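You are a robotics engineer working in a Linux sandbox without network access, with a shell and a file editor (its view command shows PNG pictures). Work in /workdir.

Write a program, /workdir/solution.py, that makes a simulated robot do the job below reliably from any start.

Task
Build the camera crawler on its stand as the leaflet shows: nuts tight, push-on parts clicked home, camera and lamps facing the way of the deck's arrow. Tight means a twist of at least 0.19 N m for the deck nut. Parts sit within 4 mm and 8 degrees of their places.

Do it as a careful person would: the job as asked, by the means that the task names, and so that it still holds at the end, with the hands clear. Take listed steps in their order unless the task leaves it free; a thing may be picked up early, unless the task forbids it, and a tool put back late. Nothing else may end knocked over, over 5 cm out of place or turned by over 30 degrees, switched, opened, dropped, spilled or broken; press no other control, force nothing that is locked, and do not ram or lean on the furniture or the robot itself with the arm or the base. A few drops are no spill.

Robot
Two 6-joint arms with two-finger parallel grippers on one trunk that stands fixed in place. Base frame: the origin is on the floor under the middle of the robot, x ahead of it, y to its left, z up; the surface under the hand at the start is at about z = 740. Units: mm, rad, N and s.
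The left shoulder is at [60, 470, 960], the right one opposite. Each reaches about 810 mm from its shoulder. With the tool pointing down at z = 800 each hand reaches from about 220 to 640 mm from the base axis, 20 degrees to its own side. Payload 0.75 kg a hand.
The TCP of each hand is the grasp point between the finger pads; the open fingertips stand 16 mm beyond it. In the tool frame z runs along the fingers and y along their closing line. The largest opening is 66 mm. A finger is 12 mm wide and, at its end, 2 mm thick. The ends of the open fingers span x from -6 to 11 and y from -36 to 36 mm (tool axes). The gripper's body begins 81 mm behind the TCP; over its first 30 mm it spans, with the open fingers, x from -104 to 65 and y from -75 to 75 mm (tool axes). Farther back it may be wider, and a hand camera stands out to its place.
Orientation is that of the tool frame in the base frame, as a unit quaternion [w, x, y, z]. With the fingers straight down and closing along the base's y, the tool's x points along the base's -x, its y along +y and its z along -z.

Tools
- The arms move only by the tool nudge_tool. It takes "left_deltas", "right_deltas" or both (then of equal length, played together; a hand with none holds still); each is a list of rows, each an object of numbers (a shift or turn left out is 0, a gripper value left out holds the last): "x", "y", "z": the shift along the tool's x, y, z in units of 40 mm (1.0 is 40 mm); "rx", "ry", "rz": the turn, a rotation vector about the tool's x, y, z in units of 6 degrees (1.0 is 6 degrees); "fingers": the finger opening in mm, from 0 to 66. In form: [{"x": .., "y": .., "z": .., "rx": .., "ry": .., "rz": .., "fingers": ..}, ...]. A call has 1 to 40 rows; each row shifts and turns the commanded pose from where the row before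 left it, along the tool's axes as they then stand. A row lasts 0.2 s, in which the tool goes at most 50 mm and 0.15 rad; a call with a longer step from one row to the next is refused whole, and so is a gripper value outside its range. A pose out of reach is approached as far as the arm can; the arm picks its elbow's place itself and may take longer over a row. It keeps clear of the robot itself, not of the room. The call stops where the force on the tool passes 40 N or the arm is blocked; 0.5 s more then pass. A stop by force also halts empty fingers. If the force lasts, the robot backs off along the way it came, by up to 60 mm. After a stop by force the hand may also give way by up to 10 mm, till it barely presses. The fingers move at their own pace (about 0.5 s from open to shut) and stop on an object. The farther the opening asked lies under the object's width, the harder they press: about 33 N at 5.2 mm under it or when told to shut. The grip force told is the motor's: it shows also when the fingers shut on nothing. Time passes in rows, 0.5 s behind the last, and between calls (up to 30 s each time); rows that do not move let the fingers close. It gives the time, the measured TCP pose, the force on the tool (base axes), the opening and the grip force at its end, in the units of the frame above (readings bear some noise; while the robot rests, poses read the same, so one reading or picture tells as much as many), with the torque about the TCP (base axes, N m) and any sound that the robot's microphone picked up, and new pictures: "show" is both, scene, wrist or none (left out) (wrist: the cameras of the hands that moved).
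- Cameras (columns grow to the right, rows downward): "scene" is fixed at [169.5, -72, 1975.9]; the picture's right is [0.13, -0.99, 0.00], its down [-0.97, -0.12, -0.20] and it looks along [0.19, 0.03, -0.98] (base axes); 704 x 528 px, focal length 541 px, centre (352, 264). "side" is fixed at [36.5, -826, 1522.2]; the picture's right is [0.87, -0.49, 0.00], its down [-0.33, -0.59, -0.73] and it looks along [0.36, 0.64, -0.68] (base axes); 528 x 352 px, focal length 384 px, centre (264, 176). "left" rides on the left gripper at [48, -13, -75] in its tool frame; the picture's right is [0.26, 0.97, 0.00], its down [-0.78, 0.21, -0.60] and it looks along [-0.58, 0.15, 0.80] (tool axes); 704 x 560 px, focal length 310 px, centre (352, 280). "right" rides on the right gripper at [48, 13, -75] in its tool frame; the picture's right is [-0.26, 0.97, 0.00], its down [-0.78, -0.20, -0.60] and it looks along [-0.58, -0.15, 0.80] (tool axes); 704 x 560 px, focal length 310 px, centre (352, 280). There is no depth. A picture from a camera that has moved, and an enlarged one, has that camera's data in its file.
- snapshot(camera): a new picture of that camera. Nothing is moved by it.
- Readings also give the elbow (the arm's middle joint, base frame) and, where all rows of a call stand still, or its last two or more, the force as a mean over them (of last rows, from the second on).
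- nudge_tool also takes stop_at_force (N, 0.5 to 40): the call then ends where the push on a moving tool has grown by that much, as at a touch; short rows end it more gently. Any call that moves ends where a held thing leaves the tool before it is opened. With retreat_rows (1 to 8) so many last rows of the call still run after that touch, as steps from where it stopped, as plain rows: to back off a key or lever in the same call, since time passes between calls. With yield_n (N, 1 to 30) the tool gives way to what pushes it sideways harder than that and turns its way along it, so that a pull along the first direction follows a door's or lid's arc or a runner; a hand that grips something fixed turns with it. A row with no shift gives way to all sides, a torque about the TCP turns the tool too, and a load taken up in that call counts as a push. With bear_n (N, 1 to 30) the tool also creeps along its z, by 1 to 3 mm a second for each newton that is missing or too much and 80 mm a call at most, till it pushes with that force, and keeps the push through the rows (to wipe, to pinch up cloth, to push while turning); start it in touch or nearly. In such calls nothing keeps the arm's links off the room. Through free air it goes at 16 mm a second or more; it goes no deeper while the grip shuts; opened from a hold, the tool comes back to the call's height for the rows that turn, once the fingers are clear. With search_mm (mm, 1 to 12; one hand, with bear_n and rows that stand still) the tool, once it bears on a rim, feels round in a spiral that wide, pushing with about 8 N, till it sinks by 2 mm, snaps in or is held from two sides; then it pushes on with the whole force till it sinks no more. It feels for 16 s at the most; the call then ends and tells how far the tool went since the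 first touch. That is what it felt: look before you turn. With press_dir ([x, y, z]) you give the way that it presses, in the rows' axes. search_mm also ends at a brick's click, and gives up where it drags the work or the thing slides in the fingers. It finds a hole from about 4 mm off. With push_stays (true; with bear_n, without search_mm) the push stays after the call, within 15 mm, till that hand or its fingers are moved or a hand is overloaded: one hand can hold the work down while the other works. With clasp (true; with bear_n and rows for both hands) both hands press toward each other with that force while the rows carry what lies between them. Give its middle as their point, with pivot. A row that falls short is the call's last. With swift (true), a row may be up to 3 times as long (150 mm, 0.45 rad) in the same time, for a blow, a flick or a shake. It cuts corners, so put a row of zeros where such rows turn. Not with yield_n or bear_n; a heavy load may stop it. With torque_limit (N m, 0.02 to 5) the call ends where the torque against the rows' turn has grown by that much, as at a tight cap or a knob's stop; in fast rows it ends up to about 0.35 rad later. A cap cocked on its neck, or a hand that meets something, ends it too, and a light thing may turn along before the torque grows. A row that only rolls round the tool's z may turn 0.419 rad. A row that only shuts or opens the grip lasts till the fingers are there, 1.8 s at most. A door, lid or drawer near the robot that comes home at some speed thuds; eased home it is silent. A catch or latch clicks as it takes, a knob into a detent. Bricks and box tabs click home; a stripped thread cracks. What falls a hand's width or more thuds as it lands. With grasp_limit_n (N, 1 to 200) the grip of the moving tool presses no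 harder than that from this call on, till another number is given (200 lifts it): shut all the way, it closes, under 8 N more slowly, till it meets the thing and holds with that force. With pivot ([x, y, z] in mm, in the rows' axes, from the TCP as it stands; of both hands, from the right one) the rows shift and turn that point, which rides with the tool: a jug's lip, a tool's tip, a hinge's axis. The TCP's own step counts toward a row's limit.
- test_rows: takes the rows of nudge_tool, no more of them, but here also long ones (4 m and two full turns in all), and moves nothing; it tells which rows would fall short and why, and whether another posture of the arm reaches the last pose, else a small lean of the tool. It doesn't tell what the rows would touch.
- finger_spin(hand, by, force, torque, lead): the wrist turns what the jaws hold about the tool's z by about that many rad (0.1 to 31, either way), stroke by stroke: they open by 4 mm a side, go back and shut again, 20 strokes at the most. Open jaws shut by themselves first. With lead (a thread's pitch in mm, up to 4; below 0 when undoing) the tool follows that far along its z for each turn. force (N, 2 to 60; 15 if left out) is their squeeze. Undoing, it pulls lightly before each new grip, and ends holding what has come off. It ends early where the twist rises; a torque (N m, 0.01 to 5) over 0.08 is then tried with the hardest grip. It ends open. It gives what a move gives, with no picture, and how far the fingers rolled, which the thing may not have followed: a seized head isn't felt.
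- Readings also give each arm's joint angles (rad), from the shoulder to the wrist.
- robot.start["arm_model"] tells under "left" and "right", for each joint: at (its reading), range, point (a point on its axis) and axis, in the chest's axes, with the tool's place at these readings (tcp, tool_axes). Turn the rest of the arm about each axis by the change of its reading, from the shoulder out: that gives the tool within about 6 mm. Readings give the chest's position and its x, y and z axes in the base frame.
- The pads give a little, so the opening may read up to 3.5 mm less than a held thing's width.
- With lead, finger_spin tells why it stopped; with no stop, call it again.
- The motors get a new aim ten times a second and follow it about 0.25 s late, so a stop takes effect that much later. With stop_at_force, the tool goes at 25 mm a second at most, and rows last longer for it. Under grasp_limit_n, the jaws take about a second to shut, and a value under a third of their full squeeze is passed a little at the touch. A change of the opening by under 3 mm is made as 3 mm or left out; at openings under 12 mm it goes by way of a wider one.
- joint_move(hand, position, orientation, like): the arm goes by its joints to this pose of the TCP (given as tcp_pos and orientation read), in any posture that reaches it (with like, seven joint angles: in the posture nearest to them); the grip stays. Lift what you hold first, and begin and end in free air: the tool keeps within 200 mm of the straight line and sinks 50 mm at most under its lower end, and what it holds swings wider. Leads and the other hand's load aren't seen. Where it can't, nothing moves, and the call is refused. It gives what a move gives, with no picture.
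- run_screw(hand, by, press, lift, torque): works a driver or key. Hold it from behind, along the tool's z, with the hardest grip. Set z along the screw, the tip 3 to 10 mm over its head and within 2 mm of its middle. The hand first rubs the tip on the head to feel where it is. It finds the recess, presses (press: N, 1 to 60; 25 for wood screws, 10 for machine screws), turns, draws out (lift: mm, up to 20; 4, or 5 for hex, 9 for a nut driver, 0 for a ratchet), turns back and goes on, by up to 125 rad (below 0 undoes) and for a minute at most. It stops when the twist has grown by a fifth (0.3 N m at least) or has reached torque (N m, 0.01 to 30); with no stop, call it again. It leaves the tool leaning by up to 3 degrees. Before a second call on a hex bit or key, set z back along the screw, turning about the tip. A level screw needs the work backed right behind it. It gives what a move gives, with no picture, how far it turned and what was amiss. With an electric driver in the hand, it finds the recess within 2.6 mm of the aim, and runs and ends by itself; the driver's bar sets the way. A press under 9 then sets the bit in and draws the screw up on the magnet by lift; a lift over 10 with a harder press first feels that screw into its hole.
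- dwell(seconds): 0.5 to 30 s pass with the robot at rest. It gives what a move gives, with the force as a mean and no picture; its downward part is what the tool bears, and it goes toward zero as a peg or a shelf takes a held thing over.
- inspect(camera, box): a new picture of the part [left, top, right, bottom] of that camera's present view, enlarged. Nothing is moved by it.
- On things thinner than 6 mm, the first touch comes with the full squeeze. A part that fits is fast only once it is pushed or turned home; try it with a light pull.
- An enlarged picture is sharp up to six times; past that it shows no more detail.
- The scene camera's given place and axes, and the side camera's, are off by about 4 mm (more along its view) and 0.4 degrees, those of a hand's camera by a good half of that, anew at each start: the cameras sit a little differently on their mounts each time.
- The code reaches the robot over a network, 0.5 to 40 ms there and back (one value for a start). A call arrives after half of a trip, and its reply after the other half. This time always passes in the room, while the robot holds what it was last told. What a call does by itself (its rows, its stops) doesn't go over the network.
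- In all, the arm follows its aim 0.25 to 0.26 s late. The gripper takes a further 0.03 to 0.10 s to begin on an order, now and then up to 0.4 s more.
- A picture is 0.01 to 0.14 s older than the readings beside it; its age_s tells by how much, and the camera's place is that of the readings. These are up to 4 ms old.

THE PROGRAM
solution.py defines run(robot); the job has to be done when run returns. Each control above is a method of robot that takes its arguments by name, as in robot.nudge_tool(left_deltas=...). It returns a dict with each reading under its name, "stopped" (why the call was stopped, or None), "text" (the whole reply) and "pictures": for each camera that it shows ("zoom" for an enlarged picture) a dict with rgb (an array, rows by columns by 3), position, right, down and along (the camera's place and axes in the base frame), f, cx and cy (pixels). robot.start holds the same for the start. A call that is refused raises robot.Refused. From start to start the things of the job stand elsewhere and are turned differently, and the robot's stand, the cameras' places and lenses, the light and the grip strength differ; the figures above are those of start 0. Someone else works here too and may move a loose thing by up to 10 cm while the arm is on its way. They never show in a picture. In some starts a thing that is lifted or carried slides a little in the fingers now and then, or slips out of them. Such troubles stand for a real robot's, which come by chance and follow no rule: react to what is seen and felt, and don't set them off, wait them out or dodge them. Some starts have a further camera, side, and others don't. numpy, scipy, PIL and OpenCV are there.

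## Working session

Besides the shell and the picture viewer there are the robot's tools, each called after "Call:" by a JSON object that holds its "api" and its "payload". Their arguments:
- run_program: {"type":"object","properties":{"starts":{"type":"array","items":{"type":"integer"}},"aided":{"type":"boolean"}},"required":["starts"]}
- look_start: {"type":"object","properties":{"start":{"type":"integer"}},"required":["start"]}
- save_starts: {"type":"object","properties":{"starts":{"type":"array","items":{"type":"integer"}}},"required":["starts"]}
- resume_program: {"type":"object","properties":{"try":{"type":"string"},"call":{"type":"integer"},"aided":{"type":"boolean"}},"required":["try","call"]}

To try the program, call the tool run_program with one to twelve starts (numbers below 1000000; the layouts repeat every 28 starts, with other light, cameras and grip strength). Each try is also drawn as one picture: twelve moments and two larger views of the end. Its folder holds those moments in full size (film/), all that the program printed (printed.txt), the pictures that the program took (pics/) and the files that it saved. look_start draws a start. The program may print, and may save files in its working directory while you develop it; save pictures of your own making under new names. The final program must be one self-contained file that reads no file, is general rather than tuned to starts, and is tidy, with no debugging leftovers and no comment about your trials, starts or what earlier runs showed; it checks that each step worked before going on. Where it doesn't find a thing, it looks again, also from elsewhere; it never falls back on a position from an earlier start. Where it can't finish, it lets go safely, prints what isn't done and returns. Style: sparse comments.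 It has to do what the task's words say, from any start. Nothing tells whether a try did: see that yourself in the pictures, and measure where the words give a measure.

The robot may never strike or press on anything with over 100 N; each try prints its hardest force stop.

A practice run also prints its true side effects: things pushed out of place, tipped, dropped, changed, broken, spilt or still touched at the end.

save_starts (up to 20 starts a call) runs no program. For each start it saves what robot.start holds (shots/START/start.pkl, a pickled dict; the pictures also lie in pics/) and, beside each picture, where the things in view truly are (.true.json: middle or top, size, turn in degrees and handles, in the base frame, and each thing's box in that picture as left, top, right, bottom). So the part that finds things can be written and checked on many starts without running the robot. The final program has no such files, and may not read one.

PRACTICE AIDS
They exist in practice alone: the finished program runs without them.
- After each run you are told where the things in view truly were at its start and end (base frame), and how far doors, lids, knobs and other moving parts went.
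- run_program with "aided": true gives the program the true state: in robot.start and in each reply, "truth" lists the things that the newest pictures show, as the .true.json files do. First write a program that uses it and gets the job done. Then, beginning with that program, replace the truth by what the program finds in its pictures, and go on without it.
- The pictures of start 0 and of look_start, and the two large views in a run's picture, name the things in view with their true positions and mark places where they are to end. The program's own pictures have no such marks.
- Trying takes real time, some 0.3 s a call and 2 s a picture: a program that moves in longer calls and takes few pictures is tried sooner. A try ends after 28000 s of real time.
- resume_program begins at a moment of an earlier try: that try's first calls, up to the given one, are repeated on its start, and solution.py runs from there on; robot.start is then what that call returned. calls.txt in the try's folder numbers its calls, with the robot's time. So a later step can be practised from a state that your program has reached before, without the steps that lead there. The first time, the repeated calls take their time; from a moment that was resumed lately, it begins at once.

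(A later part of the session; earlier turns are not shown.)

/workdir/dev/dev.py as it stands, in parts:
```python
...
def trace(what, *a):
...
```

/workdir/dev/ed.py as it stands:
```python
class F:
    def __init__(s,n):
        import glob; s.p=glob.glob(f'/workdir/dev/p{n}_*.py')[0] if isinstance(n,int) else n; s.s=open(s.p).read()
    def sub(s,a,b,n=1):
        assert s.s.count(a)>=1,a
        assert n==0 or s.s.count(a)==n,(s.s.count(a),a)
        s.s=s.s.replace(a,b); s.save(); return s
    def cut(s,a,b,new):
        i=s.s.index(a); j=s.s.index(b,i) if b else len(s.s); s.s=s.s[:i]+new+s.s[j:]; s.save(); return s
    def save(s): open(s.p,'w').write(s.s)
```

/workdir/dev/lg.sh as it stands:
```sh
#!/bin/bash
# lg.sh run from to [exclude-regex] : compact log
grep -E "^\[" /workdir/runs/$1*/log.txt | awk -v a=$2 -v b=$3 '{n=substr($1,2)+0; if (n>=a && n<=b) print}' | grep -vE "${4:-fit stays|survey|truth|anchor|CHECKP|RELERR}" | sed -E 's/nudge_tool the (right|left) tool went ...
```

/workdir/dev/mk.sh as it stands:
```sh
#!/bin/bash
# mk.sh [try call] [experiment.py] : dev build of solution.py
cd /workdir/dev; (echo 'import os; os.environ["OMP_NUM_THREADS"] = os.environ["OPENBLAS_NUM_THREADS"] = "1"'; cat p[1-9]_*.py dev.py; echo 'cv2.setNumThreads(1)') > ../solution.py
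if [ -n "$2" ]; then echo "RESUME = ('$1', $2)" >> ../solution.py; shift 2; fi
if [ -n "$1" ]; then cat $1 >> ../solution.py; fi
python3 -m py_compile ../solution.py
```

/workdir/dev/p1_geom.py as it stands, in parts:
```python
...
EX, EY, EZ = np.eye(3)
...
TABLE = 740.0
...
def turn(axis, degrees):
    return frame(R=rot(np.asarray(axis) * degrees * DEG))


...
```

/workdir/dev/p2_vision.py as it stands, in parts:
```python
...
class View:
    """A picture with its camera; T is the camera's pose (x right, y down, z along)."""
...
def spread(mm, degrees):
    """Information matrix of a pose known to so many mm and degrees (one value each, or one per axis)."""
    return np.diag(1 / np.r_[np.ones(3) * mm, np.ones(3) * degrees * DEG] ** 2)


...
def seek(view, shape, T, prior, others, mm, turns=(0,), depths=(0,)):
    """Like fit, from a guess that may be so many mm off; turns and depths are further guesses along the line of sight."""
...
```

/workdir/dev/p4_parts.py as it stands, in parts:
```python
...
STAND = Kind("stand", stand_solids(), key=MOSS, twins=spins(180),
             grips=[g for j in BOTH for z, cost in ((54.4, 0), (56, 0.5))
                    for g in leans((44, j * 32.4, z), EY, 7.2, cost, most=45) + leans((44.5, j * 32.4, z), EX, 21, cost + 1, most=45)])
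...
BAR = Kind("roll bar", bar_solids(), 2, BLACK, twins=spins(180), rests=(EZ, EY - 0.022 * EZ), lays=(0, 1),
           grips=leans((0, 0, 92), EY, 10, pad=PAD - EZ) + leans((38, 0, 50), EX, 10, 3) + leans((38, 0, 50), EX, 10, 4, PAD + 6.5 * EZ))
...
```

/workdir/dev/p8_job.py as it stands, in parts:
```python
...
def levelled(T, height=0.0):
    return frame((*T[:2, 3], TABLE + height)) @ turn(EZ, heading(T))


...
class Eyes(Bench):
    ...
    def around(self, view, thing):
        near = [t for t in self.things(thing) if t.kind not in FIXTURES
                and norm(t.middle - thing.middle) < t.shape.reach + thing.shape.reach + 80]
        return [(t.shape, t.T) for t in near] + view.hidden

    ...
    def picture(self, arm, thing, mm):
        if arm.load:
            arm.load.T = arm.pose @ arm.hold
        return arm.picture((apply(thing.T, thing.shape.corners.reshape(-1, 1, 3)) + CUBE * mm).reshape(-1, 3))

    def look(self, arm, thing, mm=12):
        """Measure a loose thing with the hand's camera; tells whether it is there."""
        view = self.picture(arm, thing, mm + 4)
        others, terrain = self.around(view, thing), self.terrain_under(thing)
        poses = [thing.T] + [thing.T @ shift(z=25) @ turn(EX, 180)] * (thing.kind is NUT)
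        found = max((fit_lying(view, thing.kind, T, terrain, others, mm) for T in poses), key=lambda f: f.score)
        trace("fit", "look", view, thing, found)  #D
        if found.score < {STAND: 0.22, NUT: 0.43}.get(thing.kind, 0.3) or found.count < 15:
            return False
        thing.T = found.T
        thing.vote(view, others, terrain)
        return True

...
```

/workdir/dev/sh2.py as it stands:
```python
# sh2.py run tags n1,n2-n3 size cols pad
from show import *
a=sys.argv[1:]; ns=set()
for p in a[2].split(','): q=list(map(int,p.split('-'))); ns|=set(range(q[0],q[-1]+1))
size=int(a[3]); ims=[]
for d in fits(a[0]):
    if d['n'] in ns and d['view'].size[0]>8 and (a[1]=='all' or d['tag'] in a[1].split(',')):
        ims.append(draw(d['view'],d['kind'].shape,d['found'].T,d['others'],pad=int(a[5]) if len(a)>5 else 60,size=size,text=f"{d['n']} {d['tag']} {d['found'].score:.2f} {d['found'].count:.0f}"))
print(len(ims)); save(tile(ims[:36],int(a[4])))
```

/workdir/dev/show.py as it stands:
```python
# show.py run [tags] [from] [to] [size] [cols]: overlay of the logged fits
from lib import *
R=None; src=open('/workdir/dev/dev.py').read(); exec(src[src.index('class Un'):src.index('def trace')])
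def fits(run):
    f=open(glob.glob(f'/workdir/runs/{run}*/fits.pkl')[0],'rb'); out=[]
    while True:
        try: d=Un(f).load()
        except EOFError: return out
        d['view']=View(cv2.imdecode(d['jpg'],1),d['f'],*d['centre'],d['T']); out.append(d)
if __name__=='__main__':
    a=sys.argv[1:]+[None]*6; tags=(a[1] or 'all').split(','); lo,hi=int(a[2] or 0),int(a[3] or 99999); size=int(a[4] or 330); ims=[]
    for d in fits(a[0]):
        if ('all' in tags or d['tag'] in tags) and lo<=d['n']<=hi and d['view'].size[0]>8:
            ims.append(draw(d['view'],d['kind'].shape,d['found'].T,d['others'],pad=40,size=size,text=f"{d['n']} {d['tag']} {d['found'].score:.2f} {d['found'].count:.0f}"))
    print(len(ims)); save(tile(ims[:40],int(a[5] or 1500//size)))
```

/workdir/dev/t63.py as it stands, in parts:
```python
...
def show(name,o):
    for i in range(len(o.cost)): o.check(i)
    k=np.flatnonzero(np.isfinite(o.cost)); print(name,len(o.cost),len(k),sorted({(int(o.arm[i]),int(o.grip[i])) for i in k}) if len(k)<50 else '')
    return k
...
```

```bash
cd /workdir/dev; n=$(grep -E "CHECKPOINT 17" ../runs/051_start1032/log.txt | head -1 | sed -E 's/\[([0-9]+)\].*/\1/'); echo $n; ./lg.sh 051_start1032 $n 1900 'fit stays|anchor|CHECKP|RELERR|truth' 260 | sed -E "s/survey.*\('stan', \[[^]]*\]\)/survey/" | cut -c1-200 | head -70
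```

```text
1649
[1652] look roll bar 0.41 92 [-1.6 -10.3 -0. -1.5 6.9 -0.9] at [519. -269. 749.] 
[1654] look roll bar 0.48 68 [-2.4 -9.4 0.1 0.8 0. 0.] at [516.6 -278.4 749.1] 
[1656] look roll bar 0.48 58 [2.7 -13.9 0.3 -6.6 4.3 -0.3] at [519.3 -292.4 749.4] 
[1658] look roll bar 0.44 78 [1.1 12.8 -0.4 6.1 -4.2 0.4] at [520.4 -279.5 749.] 
[1660] look roll bar 0.49 54 [0.2 -13.1 0.2 -6.7 1. -0.2] at [520.6 -292.6 749.2] 
[1662] look roll bar 0.42 79 [-0.7 12.4 -0.2 6.1 -1. 0.2] at [519.9 -280.2 749.] 
[1670] pinch 0.00 10 [0.5 -0.6 -0.5 -0.3 -0.5 -0.6]
[1670] TROUBLE the grip missed 
[1682] survey, ('roll', [516.0, -262.0, 797.0]), ('roll', [521.0, -216.0, 798.0])]
[1684] look roll bar 0.33 69 [2.6 -16.8 0.1 0.2 3.5 3.1] at [522. -278.4 749.] 
[1686] look roll bar 0.46 54 [1.2 2.3 -0. -1.2 0.1 -3.5] at [523.2 -276.1 749.] 
[1692] pinch 0.00 10 [-0.7 -0.9 0.3 -0.2 0. -0.2]
[1692] TROUBLE the grip missed 
[1704] survey, ('roll', [516.0, -262.0, 797.0]), ('roll', [521.0, -216.0, 798.0])]
[1706] look roll bar 0.33 69 [2.1 -17. 0.1 -0.3 3.7 2.8] at [521.6 -278.5 749.] 
[1708] look roll bar 0.37 64 [5.1 3.9 -0. -0.3 -0. -3.2] at [526.7 -274.6 749.] 
[1710] look roll bar 0.46 83 [-4.9 -6.8 0.1 0.1 -0.1 0.] at [521.7 -281.4 749.1] 
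[1712] look roll bar 0.57 82 [0.5 1.1 0.2 -4.8 1.3 -0.2] at [522.3 -280.3 749.2] 
[1720] pinch 0.00 10 [-0.8 0.3 -0.1 -0.1 0.5 0.1]
[1720] TROUBLE the grip missed 
[1732] survey, ('roll', [516.0, -262.0, 797.0]), ('roll', [521.0, -216.0, 798.0])]
[1734] base deck 0.43 263 [0.8 -0.7 -0.5 0. -0.1 -0.5] at [416.4 105.1 829.3] 
[1735] seated bumper 0.65 148 [-1.1 0.6 1. 0.7 0. 0.5]
[1738] base deck 0.52 236 [-0.8 -0.1 -0.3 -0. 0. -0.] at [415.6 105.1 829.5] 
[1739] seated bumper 0.57 150 [0.2 0.5 0.6 0.5 -0.3 -1.1]
[1743] look roll bar 0.37 86 [-5.8 -9.4 0. -0.1 3.5 -0.5] at [513.6 -271.3 749.] 
[1745] look roll bar 0.47 79 [-1.7 -8.6 -0. 0.2 -0. 0.] at [511.9 -280. 749.] 
[1747] look roll bar 0.44 87 [2.2 -2.6 0. 0.5 -0.1 0.] at [514.1 -282.6 749.] 
[1754] pinch 0.00 10 [1. 0.1 1.4 -0.2 -0.5 -0.1]
[1754] TROUBLE the grip missed 
[1766] survey, ('roll', [516.0, -262.0, 797.0]), ('roll', [521.0, -216.0, 798.0])]
[1768] look roll bar 0.30 108 [-4.6 10.8 0. -0. 0.1 11.5] at [516.7 -204.9 749.] 
[1770] look roll bar 0.34 60 [-9.2 0.3 11. 0.1 -0. -5.5] at [507.4 -204.6 760.] 
[1772] look roll bar 0.24 105 [4.8 -2.4 -11. -0.2 -0. 1.1] at [512.2 -207. 749.] 
[1772] TROUBLE the roll bar is not where it was 
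[1784] survey, ('roll', [516.0, -262.0, 797.0]), ('roll', [520.0, -216.0, 798.0])]
[1786] look roll bar 0.32 113 [1.8 6.9 -0.1 0. 0. -0.2] at [522. -208.8 748.9] 
[1788] look roll bar 0.41 108 [-2.8 6.8 10.9 0.5 0.1 0.3] at [519.2 -202. 759.8] 
[1790] look roll bar 0.46 109 [3.5 0.7 -10.7 -0.4 -0. -0.6] at [522.7 -201.2 749.] 
[1792] look roll bar 0.46 106 [-0.2 -0.3 -0.2 -0.2 0.1 0.3] at [522.5 -201.5 748.9] 
[1800] pinch 8.40 10 [0.6 2. 1.9 0. -0. 0.4]
[1803] held roll bar 0.53 39 [-1.9 2. 2. -0.7 0.3 -1.] at [519.1 -205.7 799.3] 
[1805] held roll bar 0.62 34 [-4.2 3.5 -5. -1.1 -3.4 -1.9] at [268.4 116.9 911.6] 
[1806] base deck 0.56 252 [0.6 0.4 -0.5 -0.1 0.1 -0.1] at [416.2 105.5 829.3] 
[1811] held roll bar 0.57 31 [-1.5 -0.6 -2.4 -0.2 -1.8 0.6] at [386.5 133. 850.5] 
[1812] base deck 0.82 49 [0. -0.1 -0.2 0. 0. -0.1] at [416.2 105.4 829.6] 
[1814] hover roll bar [-0.2 -0.4 14.7 0. 0. -0.] w8.40
[1815] down roll bar [-1.4 -1.4 5.1 0.2 -0.1 0.3] w8.40
[1816] down roll bar [0.2 -2. 0.4 0.7 -0.6 0.3] w8.40
[1817] held roll bar 0.58 31 [-1.7 -0.8 -2.2 0.6 -1.9 0.2] at [385.7 132. 834.1] 
[1817] seen roll bar [-2.4 -3.3 0.5 -0.2 1.1 0.8] w8.40
[1823] base deck 0.60 322 [0.1 0.1 -0.4 -0. 0.1 0.1] at [416.3 105.4 829.4] 
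[1824] seated roll bar 0.10 222 [0.1 -0. 9.8 13.5 -1.1 -0.2]
[1824] seated roll bar 0.20 183 [4.7 21. 7.9 3.4 1.8 4.8]
[1824] agreement 0.17 [4.7 21. 7.9 3.4 1.8 4.8]
[1826] base deck 0.52 108 [0.3 -0.3 -0. -0. 0. 0.1] at [416.6 105.1 829.8] 
[1827] seated roll bar 0.16 186 [0.3 -0.2 7.3 -11.1 -0.4 0.3]
[1827] seated roll bar 0.13 114 [-12.3 1.8 4.4 10. 4.9 -18.]
[1827] agreement 0.14 [4.7 21. 7.9 3.4 1.8 4.8]
[1829] base deck 0.63 120 [-0.6 0.2 0. -0. 0. 0.] at [416. 105.3 829.8] 
[1830] seated roll bar 0.13 163 [0.3 -0.1 2.4 0.1 0.7 0.3]
[1830] seated roll bar 0.31 108 [9.1 -0.8 11.6 18.1 -2.5 -1.7]
[1830] agreement 0.14 [9.1 -0.8 11.6 18.1 -2.5 -1.7]
[1831] TROUBLE the roll bar is not home 
[1843] survey, ('roll', [516.0, -262.0, 797.0]), ('roll', [334.0, 278.0, 746.0])]
[1845] look roll bar 0.23 112 [-2.4 -11.6 11.1 -0.1 4.5 -12.5] at [517.2 -272.6 760.] 
[1845] TROUBLE the roll bar is not where it was 
[1857] survey, ('roll', [334.0, 278.0, 746.0]), ('roll', [515.0, -263.0, 797.0])]
[1859] base deck 0.40 263 [0.5 0. -0.4 0. -0.1 -0.1] at [416.4 105.3 829.4] 
[1860] seated bumper 0.64 148 [-1.1 0.4 0.9 0.8 0. 0.5]
```

```bash
cd /workdir/dev; sed -n 84,247p p6_find.py; sed -n 270,396p p6_find.py
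```

```text
def settled(kind, T, terrain, eye):
    """The resting pose next to T where the thing lies on level ground, else T."""
    for rest in restings(kind, T, terrain, eye, 14):
        points = apply(rest, kind.shape.skin)
        if np.ptp(terrain.under(points[points[:, 2] < points[:, 2].min() + 1], 2)) < 1 and terrain.room(points) > -0.5:
            return rest
    return T


def tipped(kind, T, terrain):
    """The pose tipped and lowered till the thing rests on uneven ground."""
    for _ in range(3):
        points, middle = apply(T, kind.shape.skin), apply(T, kind.shape.middle)
        levers = np.c_[np.ones(len(points)), np.cross(points - middle, EZ)[:, :2]]
        step = linprog((1, 0, 0), -levers, points[:, 2] - terrain.under(points), bounds=((-99, 99), (-0.1, 0.1), (-0.1, 0.1))).x
        T = T if step is None else frame(middle + step[0] * EZ, rot(np.r_[step[1:], 0])) @ frame(-middle) @ T
    return T


def seek_thing(view, kind, T, prior, others, mm, turns=(0,)):
    """Like seek; the gleam on a nut that lies on its side can pass for its edge, so that is also tried to either side."""
    fits = [seek(view, kind.shape, T, prior, others, mm, turns)]
    if kind is NUT and abs(T[2, 2]) < 0.7 and fits[0].score > 0.3:
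        side = np.cross(fits[0].T[:3, 2], EZ)
        fits += [seek(view, kind.shape, frame(d * side) @ S, prior, others, 2)
                 for S, d in ((T, 0), *((fits[0].T, d) for d in (-7, -3.5, 3.5, 7)))]
    return max(fits, key=lambda f: f.score)


def fit_lying(view, kind, T, terrain, others, mm):
    """Fit a thing that lies about, and most likely lies level."""
    def search(T, prior, mm):
        return seek_thing(view, kind, T, prior, others, mm, (0, -12, 12) if mm > 8 else (0,))

    def sunk(T):
        points = apply(T, kind.shape.skin)
        return np.percentile(terrain.under(points) - points[:, 2], 97)

    eye, found = view.T[:3, 3], search(T, spread((mm, mm, 5), 8), mm)
    rests = [(S, 3) for S in restings(kind, found.T, terrain, eye, 25)]
    rests += [(S, mm) for S in restings(kind, T, terrain, eye, 14) if found.score < 0.55 or kind is NUT]
    levels = [search(S, spread((mm, mm, 0.5), (0.5, 0.5, 5)), mm) for S, mm in rests]
    level = max((f for f in levels if sunk(f.T) < 4), key=lambda f: f.score, default=None)
    best = max(found.score, level.score if level else 0)
    if best < 0.65 and np.ptp(terrain.under(apply(found.T, kind.shape.skin))) > 3:
        leaning = max((search(tipped(kind, S, terrain), spread((mm, mm, 1), (1.5, 1.5, 5)), mm) for S in (T, found.T)), key=lambda f: f.score)
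        if leaning.score > 1.12 * best:
            return leaning
    if level and level.score > (0.7 if sunk(found.T) > 2.5 else 0.9) * found.score:
        return level
    return found._replace(T=slid(kind, found.T, eye, np.clip(sunk(found.T), 0, 3)))


def paint_odds(rgb):
    """For each pixel, the log odds of each paint against the bare ground, and how much it looks like the table."""
    rgb = rgb.astype(np.float32)
    hue, light = tint(rgb), np.log(rgb.mean(-1) + 1)

    def like(centre, width, lo, hi, glare=0.0):
        centre = centre * np.clip(hue @ centre / (centre @ centre), 1 - glare, 1)[..., None]
        off = ((hue - centre) ** 2).sum(-1) / width ** 2 + (light - np.clip(light, np.log(lo), np.log(hi))) ** 2 / 0.01
        return (1 + off / 6) ** -4

    table = like(tint(TABLE_GREY), 0.035, 112, 176)
    likes = [like(TINTS[p], HUE[p], *LIGHT[p], 0.35 * (p <= GREEN)) for p in range(len(HUE))]
    ground = table + likes[WOOD] + 0.25 * like(tint(TABLE_GREY), 0.04, 80, 120)
    odds = [np.log((a + 0.04) / ((table if p == WOOD else ground) + 0.04)) for p, a in enumerate(likes)]
    odds[METAL] = np.maximum(odds[METAL], 0.2)
    return np.clip(np.dstack(odds), -2, 2.5).astype(np.float32), table


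def marked(view, kind, T, others=()):
    """From -1 to 1: whether the kind's mark shows where this pose puts it; 0 where the view can't tell."""
    if kind not in MARKS:
        return 0.0
    normal, inside, beside, _ = MARKS[kind]
    facing = unit(apply(inv(T), view.T[:3, 3]) - inside.mean(0)) @ normal
    colours = []
    for points in (inside, beside):
        c = apply(inv(view.T) @ T, points + normal)
        seen = view.shows(apply(T, points), 2) & (cast([(kind.shape, T), *others], view.T, c / c[:, 2:])[0] > c[:, 2] - 2)
        if facing < 0.12 or seen.mean() < 0.3:
            return 0.0
        colours.append(view.sample(view.pixels(apply(T, points[seen]))).mean(0) + 15)
    contrast = np.log(colours[0][0] / colours[1][0]) * (1 if kind in (BATTERY, RECEIVER) else -1)
    if kind is LAMP:
        contrast = 1.5 * (0.38 - tint(colours[0])[1])
    return float(np.clip(contrast / 0.16 - 1, -1, 1) * min(1, facing / 0.35))


def lookalikes(kind, T):
    return [T] + [T @ S for S in (MARKS[kind].lookalikes if kind in MARKS else ())]


class Thing:
    """Something on the table; votes gather the evidence for each of its lookalike poses."""

    on_stand = None

    def __init__(self, kind, T):
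        self.kind, self.shape, self.T, self.relief = kind, kind.shape, T, None
        self.votes = np.zeros(len(lookalikes(kind, T)))

    @property
    def middle(self):
        return apply(self.T, self.shape.middle)

    @property
    def sure(self):
        return self.votes[0] > self.votes[1:].max(initial=-9) + 0.75

    def vote(self, view, others=(), terrain=None):
        """Weigh the lookalike poses by the view and take the likeliest; given the terrain, the thing lies on it."""
        def laid(T):
            return fit_lying(view, self.kind, settled(self.kind, T, terrain, view.T[:3, 3]), terrain, others, 4)

        poses = lookalikes(self.kind, self.T)
        if len(poses) > 1:
            evidence = np.zeros(len(poses))
            if terrain and self.kind is LAMP:
                poses, scores, _, _ = zip(*map(laid, poses))
                evidence = 5 * (np.array(scores) - max(scores))
            evidence += [marked(view, self.kind, T, others) for T in poses]
            self.votes += min(1.0, 0.4 / view.grain(self.middle)) * evidence
            best = int(self.votes.argmax())
            self.T, self.votes = poses[best], np.roll(self.votes, -best)
            if terrain and best:
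                self.T = laid(self.T).T


Find = namedtuple("Find", "merit T")


class Finder:
    """Finds things in a white-balanced view, given those that are known already and points where there are none."""

    def __init__(self, view, known, ghosts=()):
        self.view, self.known = view, []
        self.small = view.shrunk(1.8 / view.grain(view.on_level(view.size / 2, TABLE)))
        self.odds, table = paint_odds(self.small.rgb)
        v, u = np.indices(table.shape) + 0.5
        ground = self.small.on_level(np.dstack([u, v]), TABLE)[..., :2]
        self.within_reach = np.min([np.linalg.norm(ground - shoulder(side)[:2], axis=2) for side in SIDES], 0) < 770
        self.bare = ((table > 0.12) & ((ground > AREA_LO) & (ground < AREA_HI)).all(-1)).astype(np.uint8)
        labels, stats = cv2.connectedComponentsWithStats(cv2.morphologyEx(self.bare, cv2.MORPH_OPEN, np.ones((5, 5))))[1:3]
        large = (stats[:, 4] > 0.15 * stats[1:, 4].max(initial=1))[labels] & (labels > 0)
        self.top = np.zeros_like(self.bare)
        if large.any():
            cv2.fillConvexPoly(self.top, cv2.convexHull(cv2.findNonZero(large.astype(np.uint8))), 1)
        self.open = (cv2.dilate(self.top, np.ones((25, 25))) > 0) & (self.small.render(view.hidden) == ANY)
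        for point in ghosts:
            self.open &= np.linalg.norm(np.dstack([u, v]) - self.small.pixels(point), axis=2) > 14
        self.rims = cv2.erode(self.top, np.ones((5, 5))) == 0
        self.odds[self.rims] *= np.where(np.arange(len(HUE)) < WOOD, 0.5, 0).astype(np.float32)
        blue = cv2.morphologyEx((self.odds[..., BLUE] > np.where(self.rims, 0.8, 1.6)).astype(np.uint8), cv2.MORPH_CLOSE, np.ones((7, 7)))
        for contour in cv2.findContours(blue, cv2.RETR_EXTERNAL, cv2.CHAIN_APPROX_SIMPLE)[0]:
            cut_off = (contour < 2).any() or (contour > self.small.size - 3).any()
            if cv2.contourArea(contour) * 1.8 ** 2 > (1500 if cut_off else 6500):
                cloth = cv2.fillConvexPoly(0 * blue, cv2.convexHull(contour), 1)
                self.open[cv2.dilate(cloth, np.ones((7, 7))) > 0] = self.top[cv2.dilate(cloth, np.ones((61, 61))) > 0] = 0
        for thing in known:
            self.accept(thing)

        odd = (paints < METAL) & (np.take_along_axis(self.odds, np.minimum(paints, METAL)[..., None], 2)[..., 0] < 0)
        odd = cv2.dilate(cv2.morphologyEx(odd.astype(np.uint8), cv2.MORPH_OPEN, np.ones((4, 4))), np.ones((9, 9))) > 0
        self.open, self.rims = self.open | odd, self.rims & ~odd

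    def peaks(self, signal, size, most):
        signal = cv2.GaussianBlur(signal * self.open, (0, 0), size)
        found, first = [], signal.max()
        while len(found) < most and signal.max() > 0.25 * first:
            found.append(cv2.minMaxLoc(signal)[3])
            cv2.circle(signal, found[-1], max(int(3.2 * size), 8), 0, -1)
        return np.array(found).reshape(-1, 2) + 0.5

    def seeds(self, kind, most):
        """The likeliest pixels for that kind, by its key paint."""
        size = {WHEEL: 7, CAMERA: 5, BAR: 3, ANTENNA: 3}.get(kind, kind.shape.reach / 6)
        return self.peaks(np.maximum(self.odds[..., kind.key], 0), size, most)

    def nut_seeds(self, most):
        """The likeliest pixels for a nut's hole, a dark spot in a grey disc, and for a nut on its side, by mere contrast."""
        rgb = cv2.GaussianBlur(self.small.rgb.astype(np.float32), (0, 0), 0.7)
        light = np.log(rgb.mean(2) + 10)
        disc = light - 2 * np.linalg.norm(tint(rgb), axis=2)
        ring = np.min([np.roll(disc, step, (0, 1)) for step in ((0, 4), (0, -4), (4, 0), (-4, 0), *grid((-3, 3), (-3, 3)))], 0)
        return (self.peaks(np.maximum(ring - light, 0) * self.within_reach, 0.6, most),
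                self.peaks(np.abs(light - cv2.GaussianBlur(light, (0, 0), 3)) * ~self.rims * self.within_reach, 3.6, most + 3))

    def support(self, kind, T):
        """From 0 to 1: how well the paints are where this pose puts them."""
        paints = self.small.render([(kind.shape, T)])
        v, u = np.nonzero(paints != ANY)
        return float((self.odds[v, u, paints[v, u]] * self.open[v, u]).sum()) * self.small.grain(T[:3, 3]) ** 2

    def guesses(self, kind, seed):
        """Poses near the seed, best first, from matching the kind's silhouettes in paint."""
        reach, middle = kind.shape.reach, self.small.on_level(seed, TABLE + 15)
        k = max(1, round(min(reach / 16, 9) / self.small.grain(middle)))
        r = int(1.15 * reach / self.small.grain(middle) / k) + 1
        paints = np.unique(kind.shape.paint)
        corner = seed.astype(int) - 2 * r * k
        v, u = (np.clip(corner[i] + np.arange(4 * r * k) + 1, 0, self.small.size[i] + 1) for i in (1, 0))
        window = np.pad(self.odds[..., paints] * self.open[..., None], ((1, 1), (1, 1), (0, 0)))[np.ix_(v, u)]
        window = window.reshape(4 * r, k, 4 * r, k, -1).mean((1, 3))
        lens = View(np.zeros((2 * r, 2 * r, 3)), self.small.f / k, *((self.small.centre - corner) / k - r), self.small.T)
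        yaws = range(-24, 25, 6) if kind in FIXTURES else range(0, 360, 15)
        found = []
        for n, rest in enumerate(kind.rests):
            ground = self.small.on_level(seed, TABLE + 4 + apply(rest, kind.shape.middle)[2]) * (1, 1, 0) + (0, 0, TABLE + 4)
            tried = []
            for yaw in yaws:
                T = frame(ground) @ turn(EZ, yaw) @ rest
                if tried and (np.abs((T @ kind.twins)[:, None, :3, :3] - tried).max((2, 3)) < 0.02).any():
                    continue
                tried.append(T[:3, :3])
                mask = (lens.render([(kind.shape, T)])[..., None] == paints).astype(np.float32)
                _, best, _, at = cv2.minMaxLoc(cv2.matchTemplate(window, mask, cv2.TM_CCORR))
                c = apply(T, kind.shape.middle)
                found.append(Find(best * lens.grain(c) ** 2 * (1 - 0.01 * n), frame(lens.on_level(lens.pixels(c) + at - r, c[2]) - c) @ T))
        return sorted(found, key=lambda f: -f.merit)

    def lay(self, kind, T, terrain):
        """The pose slid along the line of sight till it lies on the terrain."""
        for _ in range(2):
            points = apply(T, kind.shape.skin)
            sunk = np.sort(terrain.under(points) - points[:, 2])[-4] if kind not in FIXTURES else TABLE - T[2, 3]
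            T = slid(kind, T, self.view.T[:3, 3], sunk)
        return T

    def refine(self, kind, T, mm):
        others = [(t.shape, t.T) for t in self.known if t.kind not in FIXTURES and norm(t.middle - T[:3, 3]) < 250]
        flat = kind in (*FIXTURES, STAND)
        prior = spread((15, 15, 0.1), (0.05, 0.05, 8)) if flat else spread((10, 10, 2), 3 if kind is NUT else 9)
        view = self.view.shrunk(kind.shape.reach / 150 / self.view.grain(T[:3, 3]))
        return seek_thing(view, kind, T, prior, others + self.view.hidden, mm, (-5, 0, 5) if kind in (STAND, CHASSIS, DECK) else (0,))

    def shortlist(self, kind, count, thorough):
        """Rough poses that are worth fitting."""
        if kind is NUT:
            holes, spots = ([frame(self.small.on_level(seed, TABLE + z) - (0, 0, z)) for seed in seeds]
                            for z, seeds in zip((25, 15), self.nut_seeds(count + 2)))
            return ([T @ way for T in holes + spots * thorough for way in kind.rests[::2]]
                    + [T @ S @ kind.rests[1] for T in spots * thorough for S in spins(20)])
        seeds = self.seeds(kind, count + (kind is RACK if kind in FIXTURES else 3 + 3 * thorough))
        if kind is RACK:
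            seeds = sorted(seeds, key=lambda seed: self.small.on_level(seed, TABLE)[1])[:1]
        pools = [self.guesses(kind, seed) for seed in seeds]
        poses = []
        for pool in pools:
            picked = []
            for merit, T in pool:
                if merit < max(0.75 * pool[0].merit, 0.35 * max(p[0].merit for p in pools)) or len(picked) > len(kind.rests) + 3 * (kind in FIXTURES):
                    break
                if all(norm(gap(kind.twin_near(T, S), S) * (1, 1, 1, 50, 50, 50)) > 20 for S in picked):
                    picked.append(T)
            poses += picked
        return poses

    def take(self, kind, count, poses, mm, lenient=False):
        """Fit the poses and accept up to count of them."""
        pool, things = [], []
        for T in poses:
            F = self.refine(kind, T, mm)
            least = (0.12 if kind in FIXTURES else 0.6 if kind is NUT else 0.3) * (1 if not lenient else 0.76 if kind is NUT else 0.7)
            if F.score > least and F.count > 35 * (kind is NUT):
                merit = (F.score - 0.8 * least) * F.count * (1 if kind is NUT else self.support(kind, F.T))
                pool += [Find(merit * (1 + 0.45 * marked(self.view, kind, S)), S) for S in lookalikes(kind, F.T)]
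        for merit, T in sorted(pool, key=lambda f: -f.merit):
            thing = Thing(kind, T)
            uv = self.small.pixels(apply(T, kind.shape.skin)).clip(0, self.small.size - 1).astype(int)
            if len(things) < count and merit > 0.3 * max(f.merit for f in pool) > 0 and (kind in FIXTURES or self.open[uv[:, 1], uv[:, 0]].mean() > 0.5):
                things.append(thing)
                self.accept(thing)
        return things

    def find(self, kind, count):
        """Up to count new things of that kind."""
        fixtures = [t for t in self.known if t.kind in FIXTURES]
        places = [t.T @ T for t in fixtures if t.kind is RACK for T in RACK_PLACES.get(kind, ())]
        places = [T for T in places if all(t.kind is not kind or norm(t.T[:3, 3] - T[:3, 3]) > 15 for t in self.known)]
        things = self.take(kind, count, places, 5)
        terrain = Terrain([t for t in self.known if t.kind in (*FIXTURES, STAND) or t.on_stand is not None])
        for thorough in (False, False, True):
            if len(things) < count:
                poses = [self.lay(kind, T, terrain) for T in self.shortlist(kind, count - len(things), thorough)]
                things += self.take(kind, count - len(things), poses, 10 + kind.shape.reach / 15, thorough)
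        for thing in things if kind not in FIXTURES else ():
            thing.T = settled(kind, thing.T, terrain, self.view.T[:3, 3])
        return things
```

```bash
cd /workdir/dev; python3 sh2.py 051_start1032 look,held 1652,1654,1712,1768,1790,1803,1805,1811 400 4 90
```

```text
8
```

View /workdir/pics/m.png

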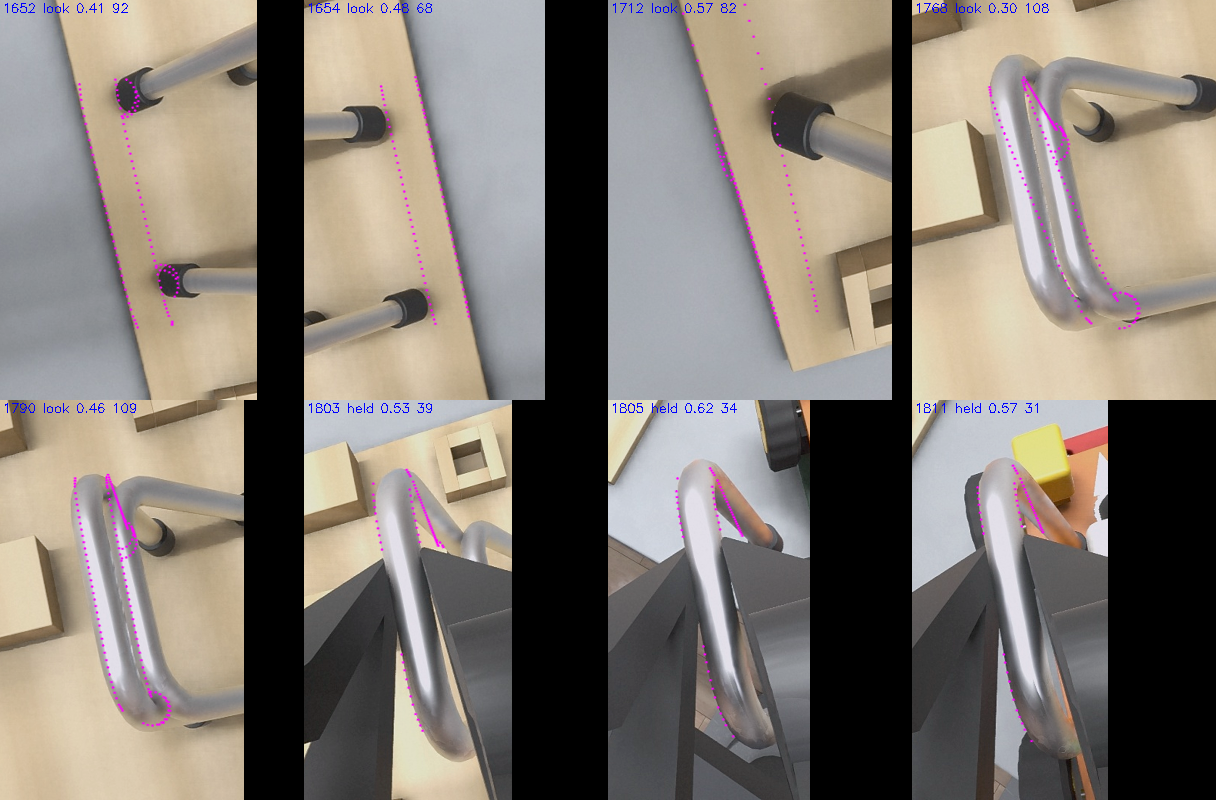

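```bash
cd /workdir/dev; python3 - <<'E'
from ed import F
f=F(8)
f.sub('''        trace("fit", "look", view, thing, found)  #D
        if found.score < {STAND''','''        if thing.kind is BAR and found.score < 0.62 and thing.T[2, 2] > 0.7:
            view, upright = self.picture(arm, thing, 60), levelled(thing.T, thing.T[2, 3] - TABLE)
            leaning = max((seek(view, thing.shape, upright @ turn(EX, a), spread((4, 4, 2), 5), self.around(view, thing), 6)
                           for a in range(-42, 43, 6)), key=lambda f: f.score)
            found = max(found, leaning, key=lambda f: f.score * min(f.count, 130))
        trace("fit", "look", view, thing, found)  #D
        if found.score < {STAND''')
E
cat show.py | head -40; cat > t94.py <<'E'
from t30 import *
import show
for d in show.fits('051_start1032'):
    if d['n'] in (1652,1768,1786,1790) and d['tag']=='look':
        v=View(cv2.imdecode(d['jpg'],1),d['f'],*d['centre'],d['T']); T=d['before']; up=levelled(T,T[2,3]-TABLE)
        fs=[seek(v,BAR.shape,up@turn(EX,a),spread((4,4,2),5),[o for o in d['others'] if o[0] is not BAR.shape],6) for a in range(-42,43,6)]
        print(d['n'],[(round(f.score,2),int(f.count),round(np.degrees(np.arcsin(f.T[1,2])))) for f in fs])
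E
python3 t94.py
```

```text
# show.py run [tags] [from] [to] [size] [cols]: overlay of the logged fits
from lib import *
R=None; src=open('/workdir/dev/dev.py').read(); exec(src[src.index('class Un'):src.index('def trace')])
def fits(run):
    f=open(glob.glob(f'/workdir/runs/{run}*/fits.pkl')[0],'rb'); out=[]
    while True:
        try: d=Un(f).load()
        except EOFError: return out
        d['view']=View(cv2.imdecode(d['jpg'],1),d['f'],*d['centre'],d['T']); out.append(d)
if __name__=='__main__':
    a=sys.argv[1:]+[None]*6; tags=(a[1] or 'all').split(','); lo,hi=int(a[2] or 0),int(a[3] or 99999); size=int(a[4] or 330); ims=[]
    for d in fits(a[0]):
        if ('all' in tags or d['tag'] in tags) and lo<=d['n']<=hi and d['view'].size[0]>8:
            ims.append(draw(d['view'],d['kind'].shape,d['found'].T,d['others'],pad=40,size=size,text=f"{d['n']} {d['tag']} {d['found'].score:.2f} {d['found'].count:.0f}"))
    print(len(ims)); save(tile(ims[:40],int(a[5] or 1500//size)))
1652 [(0.45, 188, 41), (0.52, 197, 37), (0.37, 183, 30), (0.28, 182, 25), (0.24, 168, 19), (0.17, 125, 12), (0.19, 99, 7), (0.13, 82, 0), (0.34, 118, -5), (0.28, 156, -11), (0.23, 169, -16), (0.13, 195, -26), (0.11, 207, -30), (0.13, 219, -35), (0.11, 231, -41)]
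1768 [(0.12, 237, 42), (0.11, 228, 37), (0.12, 214, 31), (0.2, 199, 24), (0.31, 182, 18), (0.56, 166, 13), (0.41, 129, 6), (0.32, 105, 0), (0.35, 82, -5), (0.14, 131, -12), (0.17, 166, -18), (0.18, 182, -24), (0.19, 177, -30), (0.25, 172, -37), (0.23, 165, -43)]
1786 [(0.13, 234, 41), (0.14, 223, 35), (0.14, 209, 29), (0.2, 199, 23), (0.32, 183, 18), (0.57, 165, 13), (0.46, 128, 6), (0.36, 108, 1), (0.12, 97, -5), (0.15, 128, -11), (0.18, 164, -18), (0.19, 182, -24), (0.21, 181, -30), (0.22, 186, -36), (0.27, 175, -43)]
1790 [(0.07, 242, 44), (0.07, 227, 36), (0.07, 216, 31), (0.08, 202, 24), (0.15, 177, 16), (0.13, 170, 13), (0.31, 134, 6), (0.41, 108, 0), (0.36, 85, -5), (0.27, 132, -13), (0.15, 147, -17), (0.18, 172, -22), (0.23, 172, -29), (0.28, 159, -39), (0.3, 159, -45)]
```

```bash
cd /workdir/dev; ./mk.sh; free -m | head -2
```

```text
               total        used        free      shared  buff/cache   available
Mem:            3984         463        2689          13        1125        3521
```

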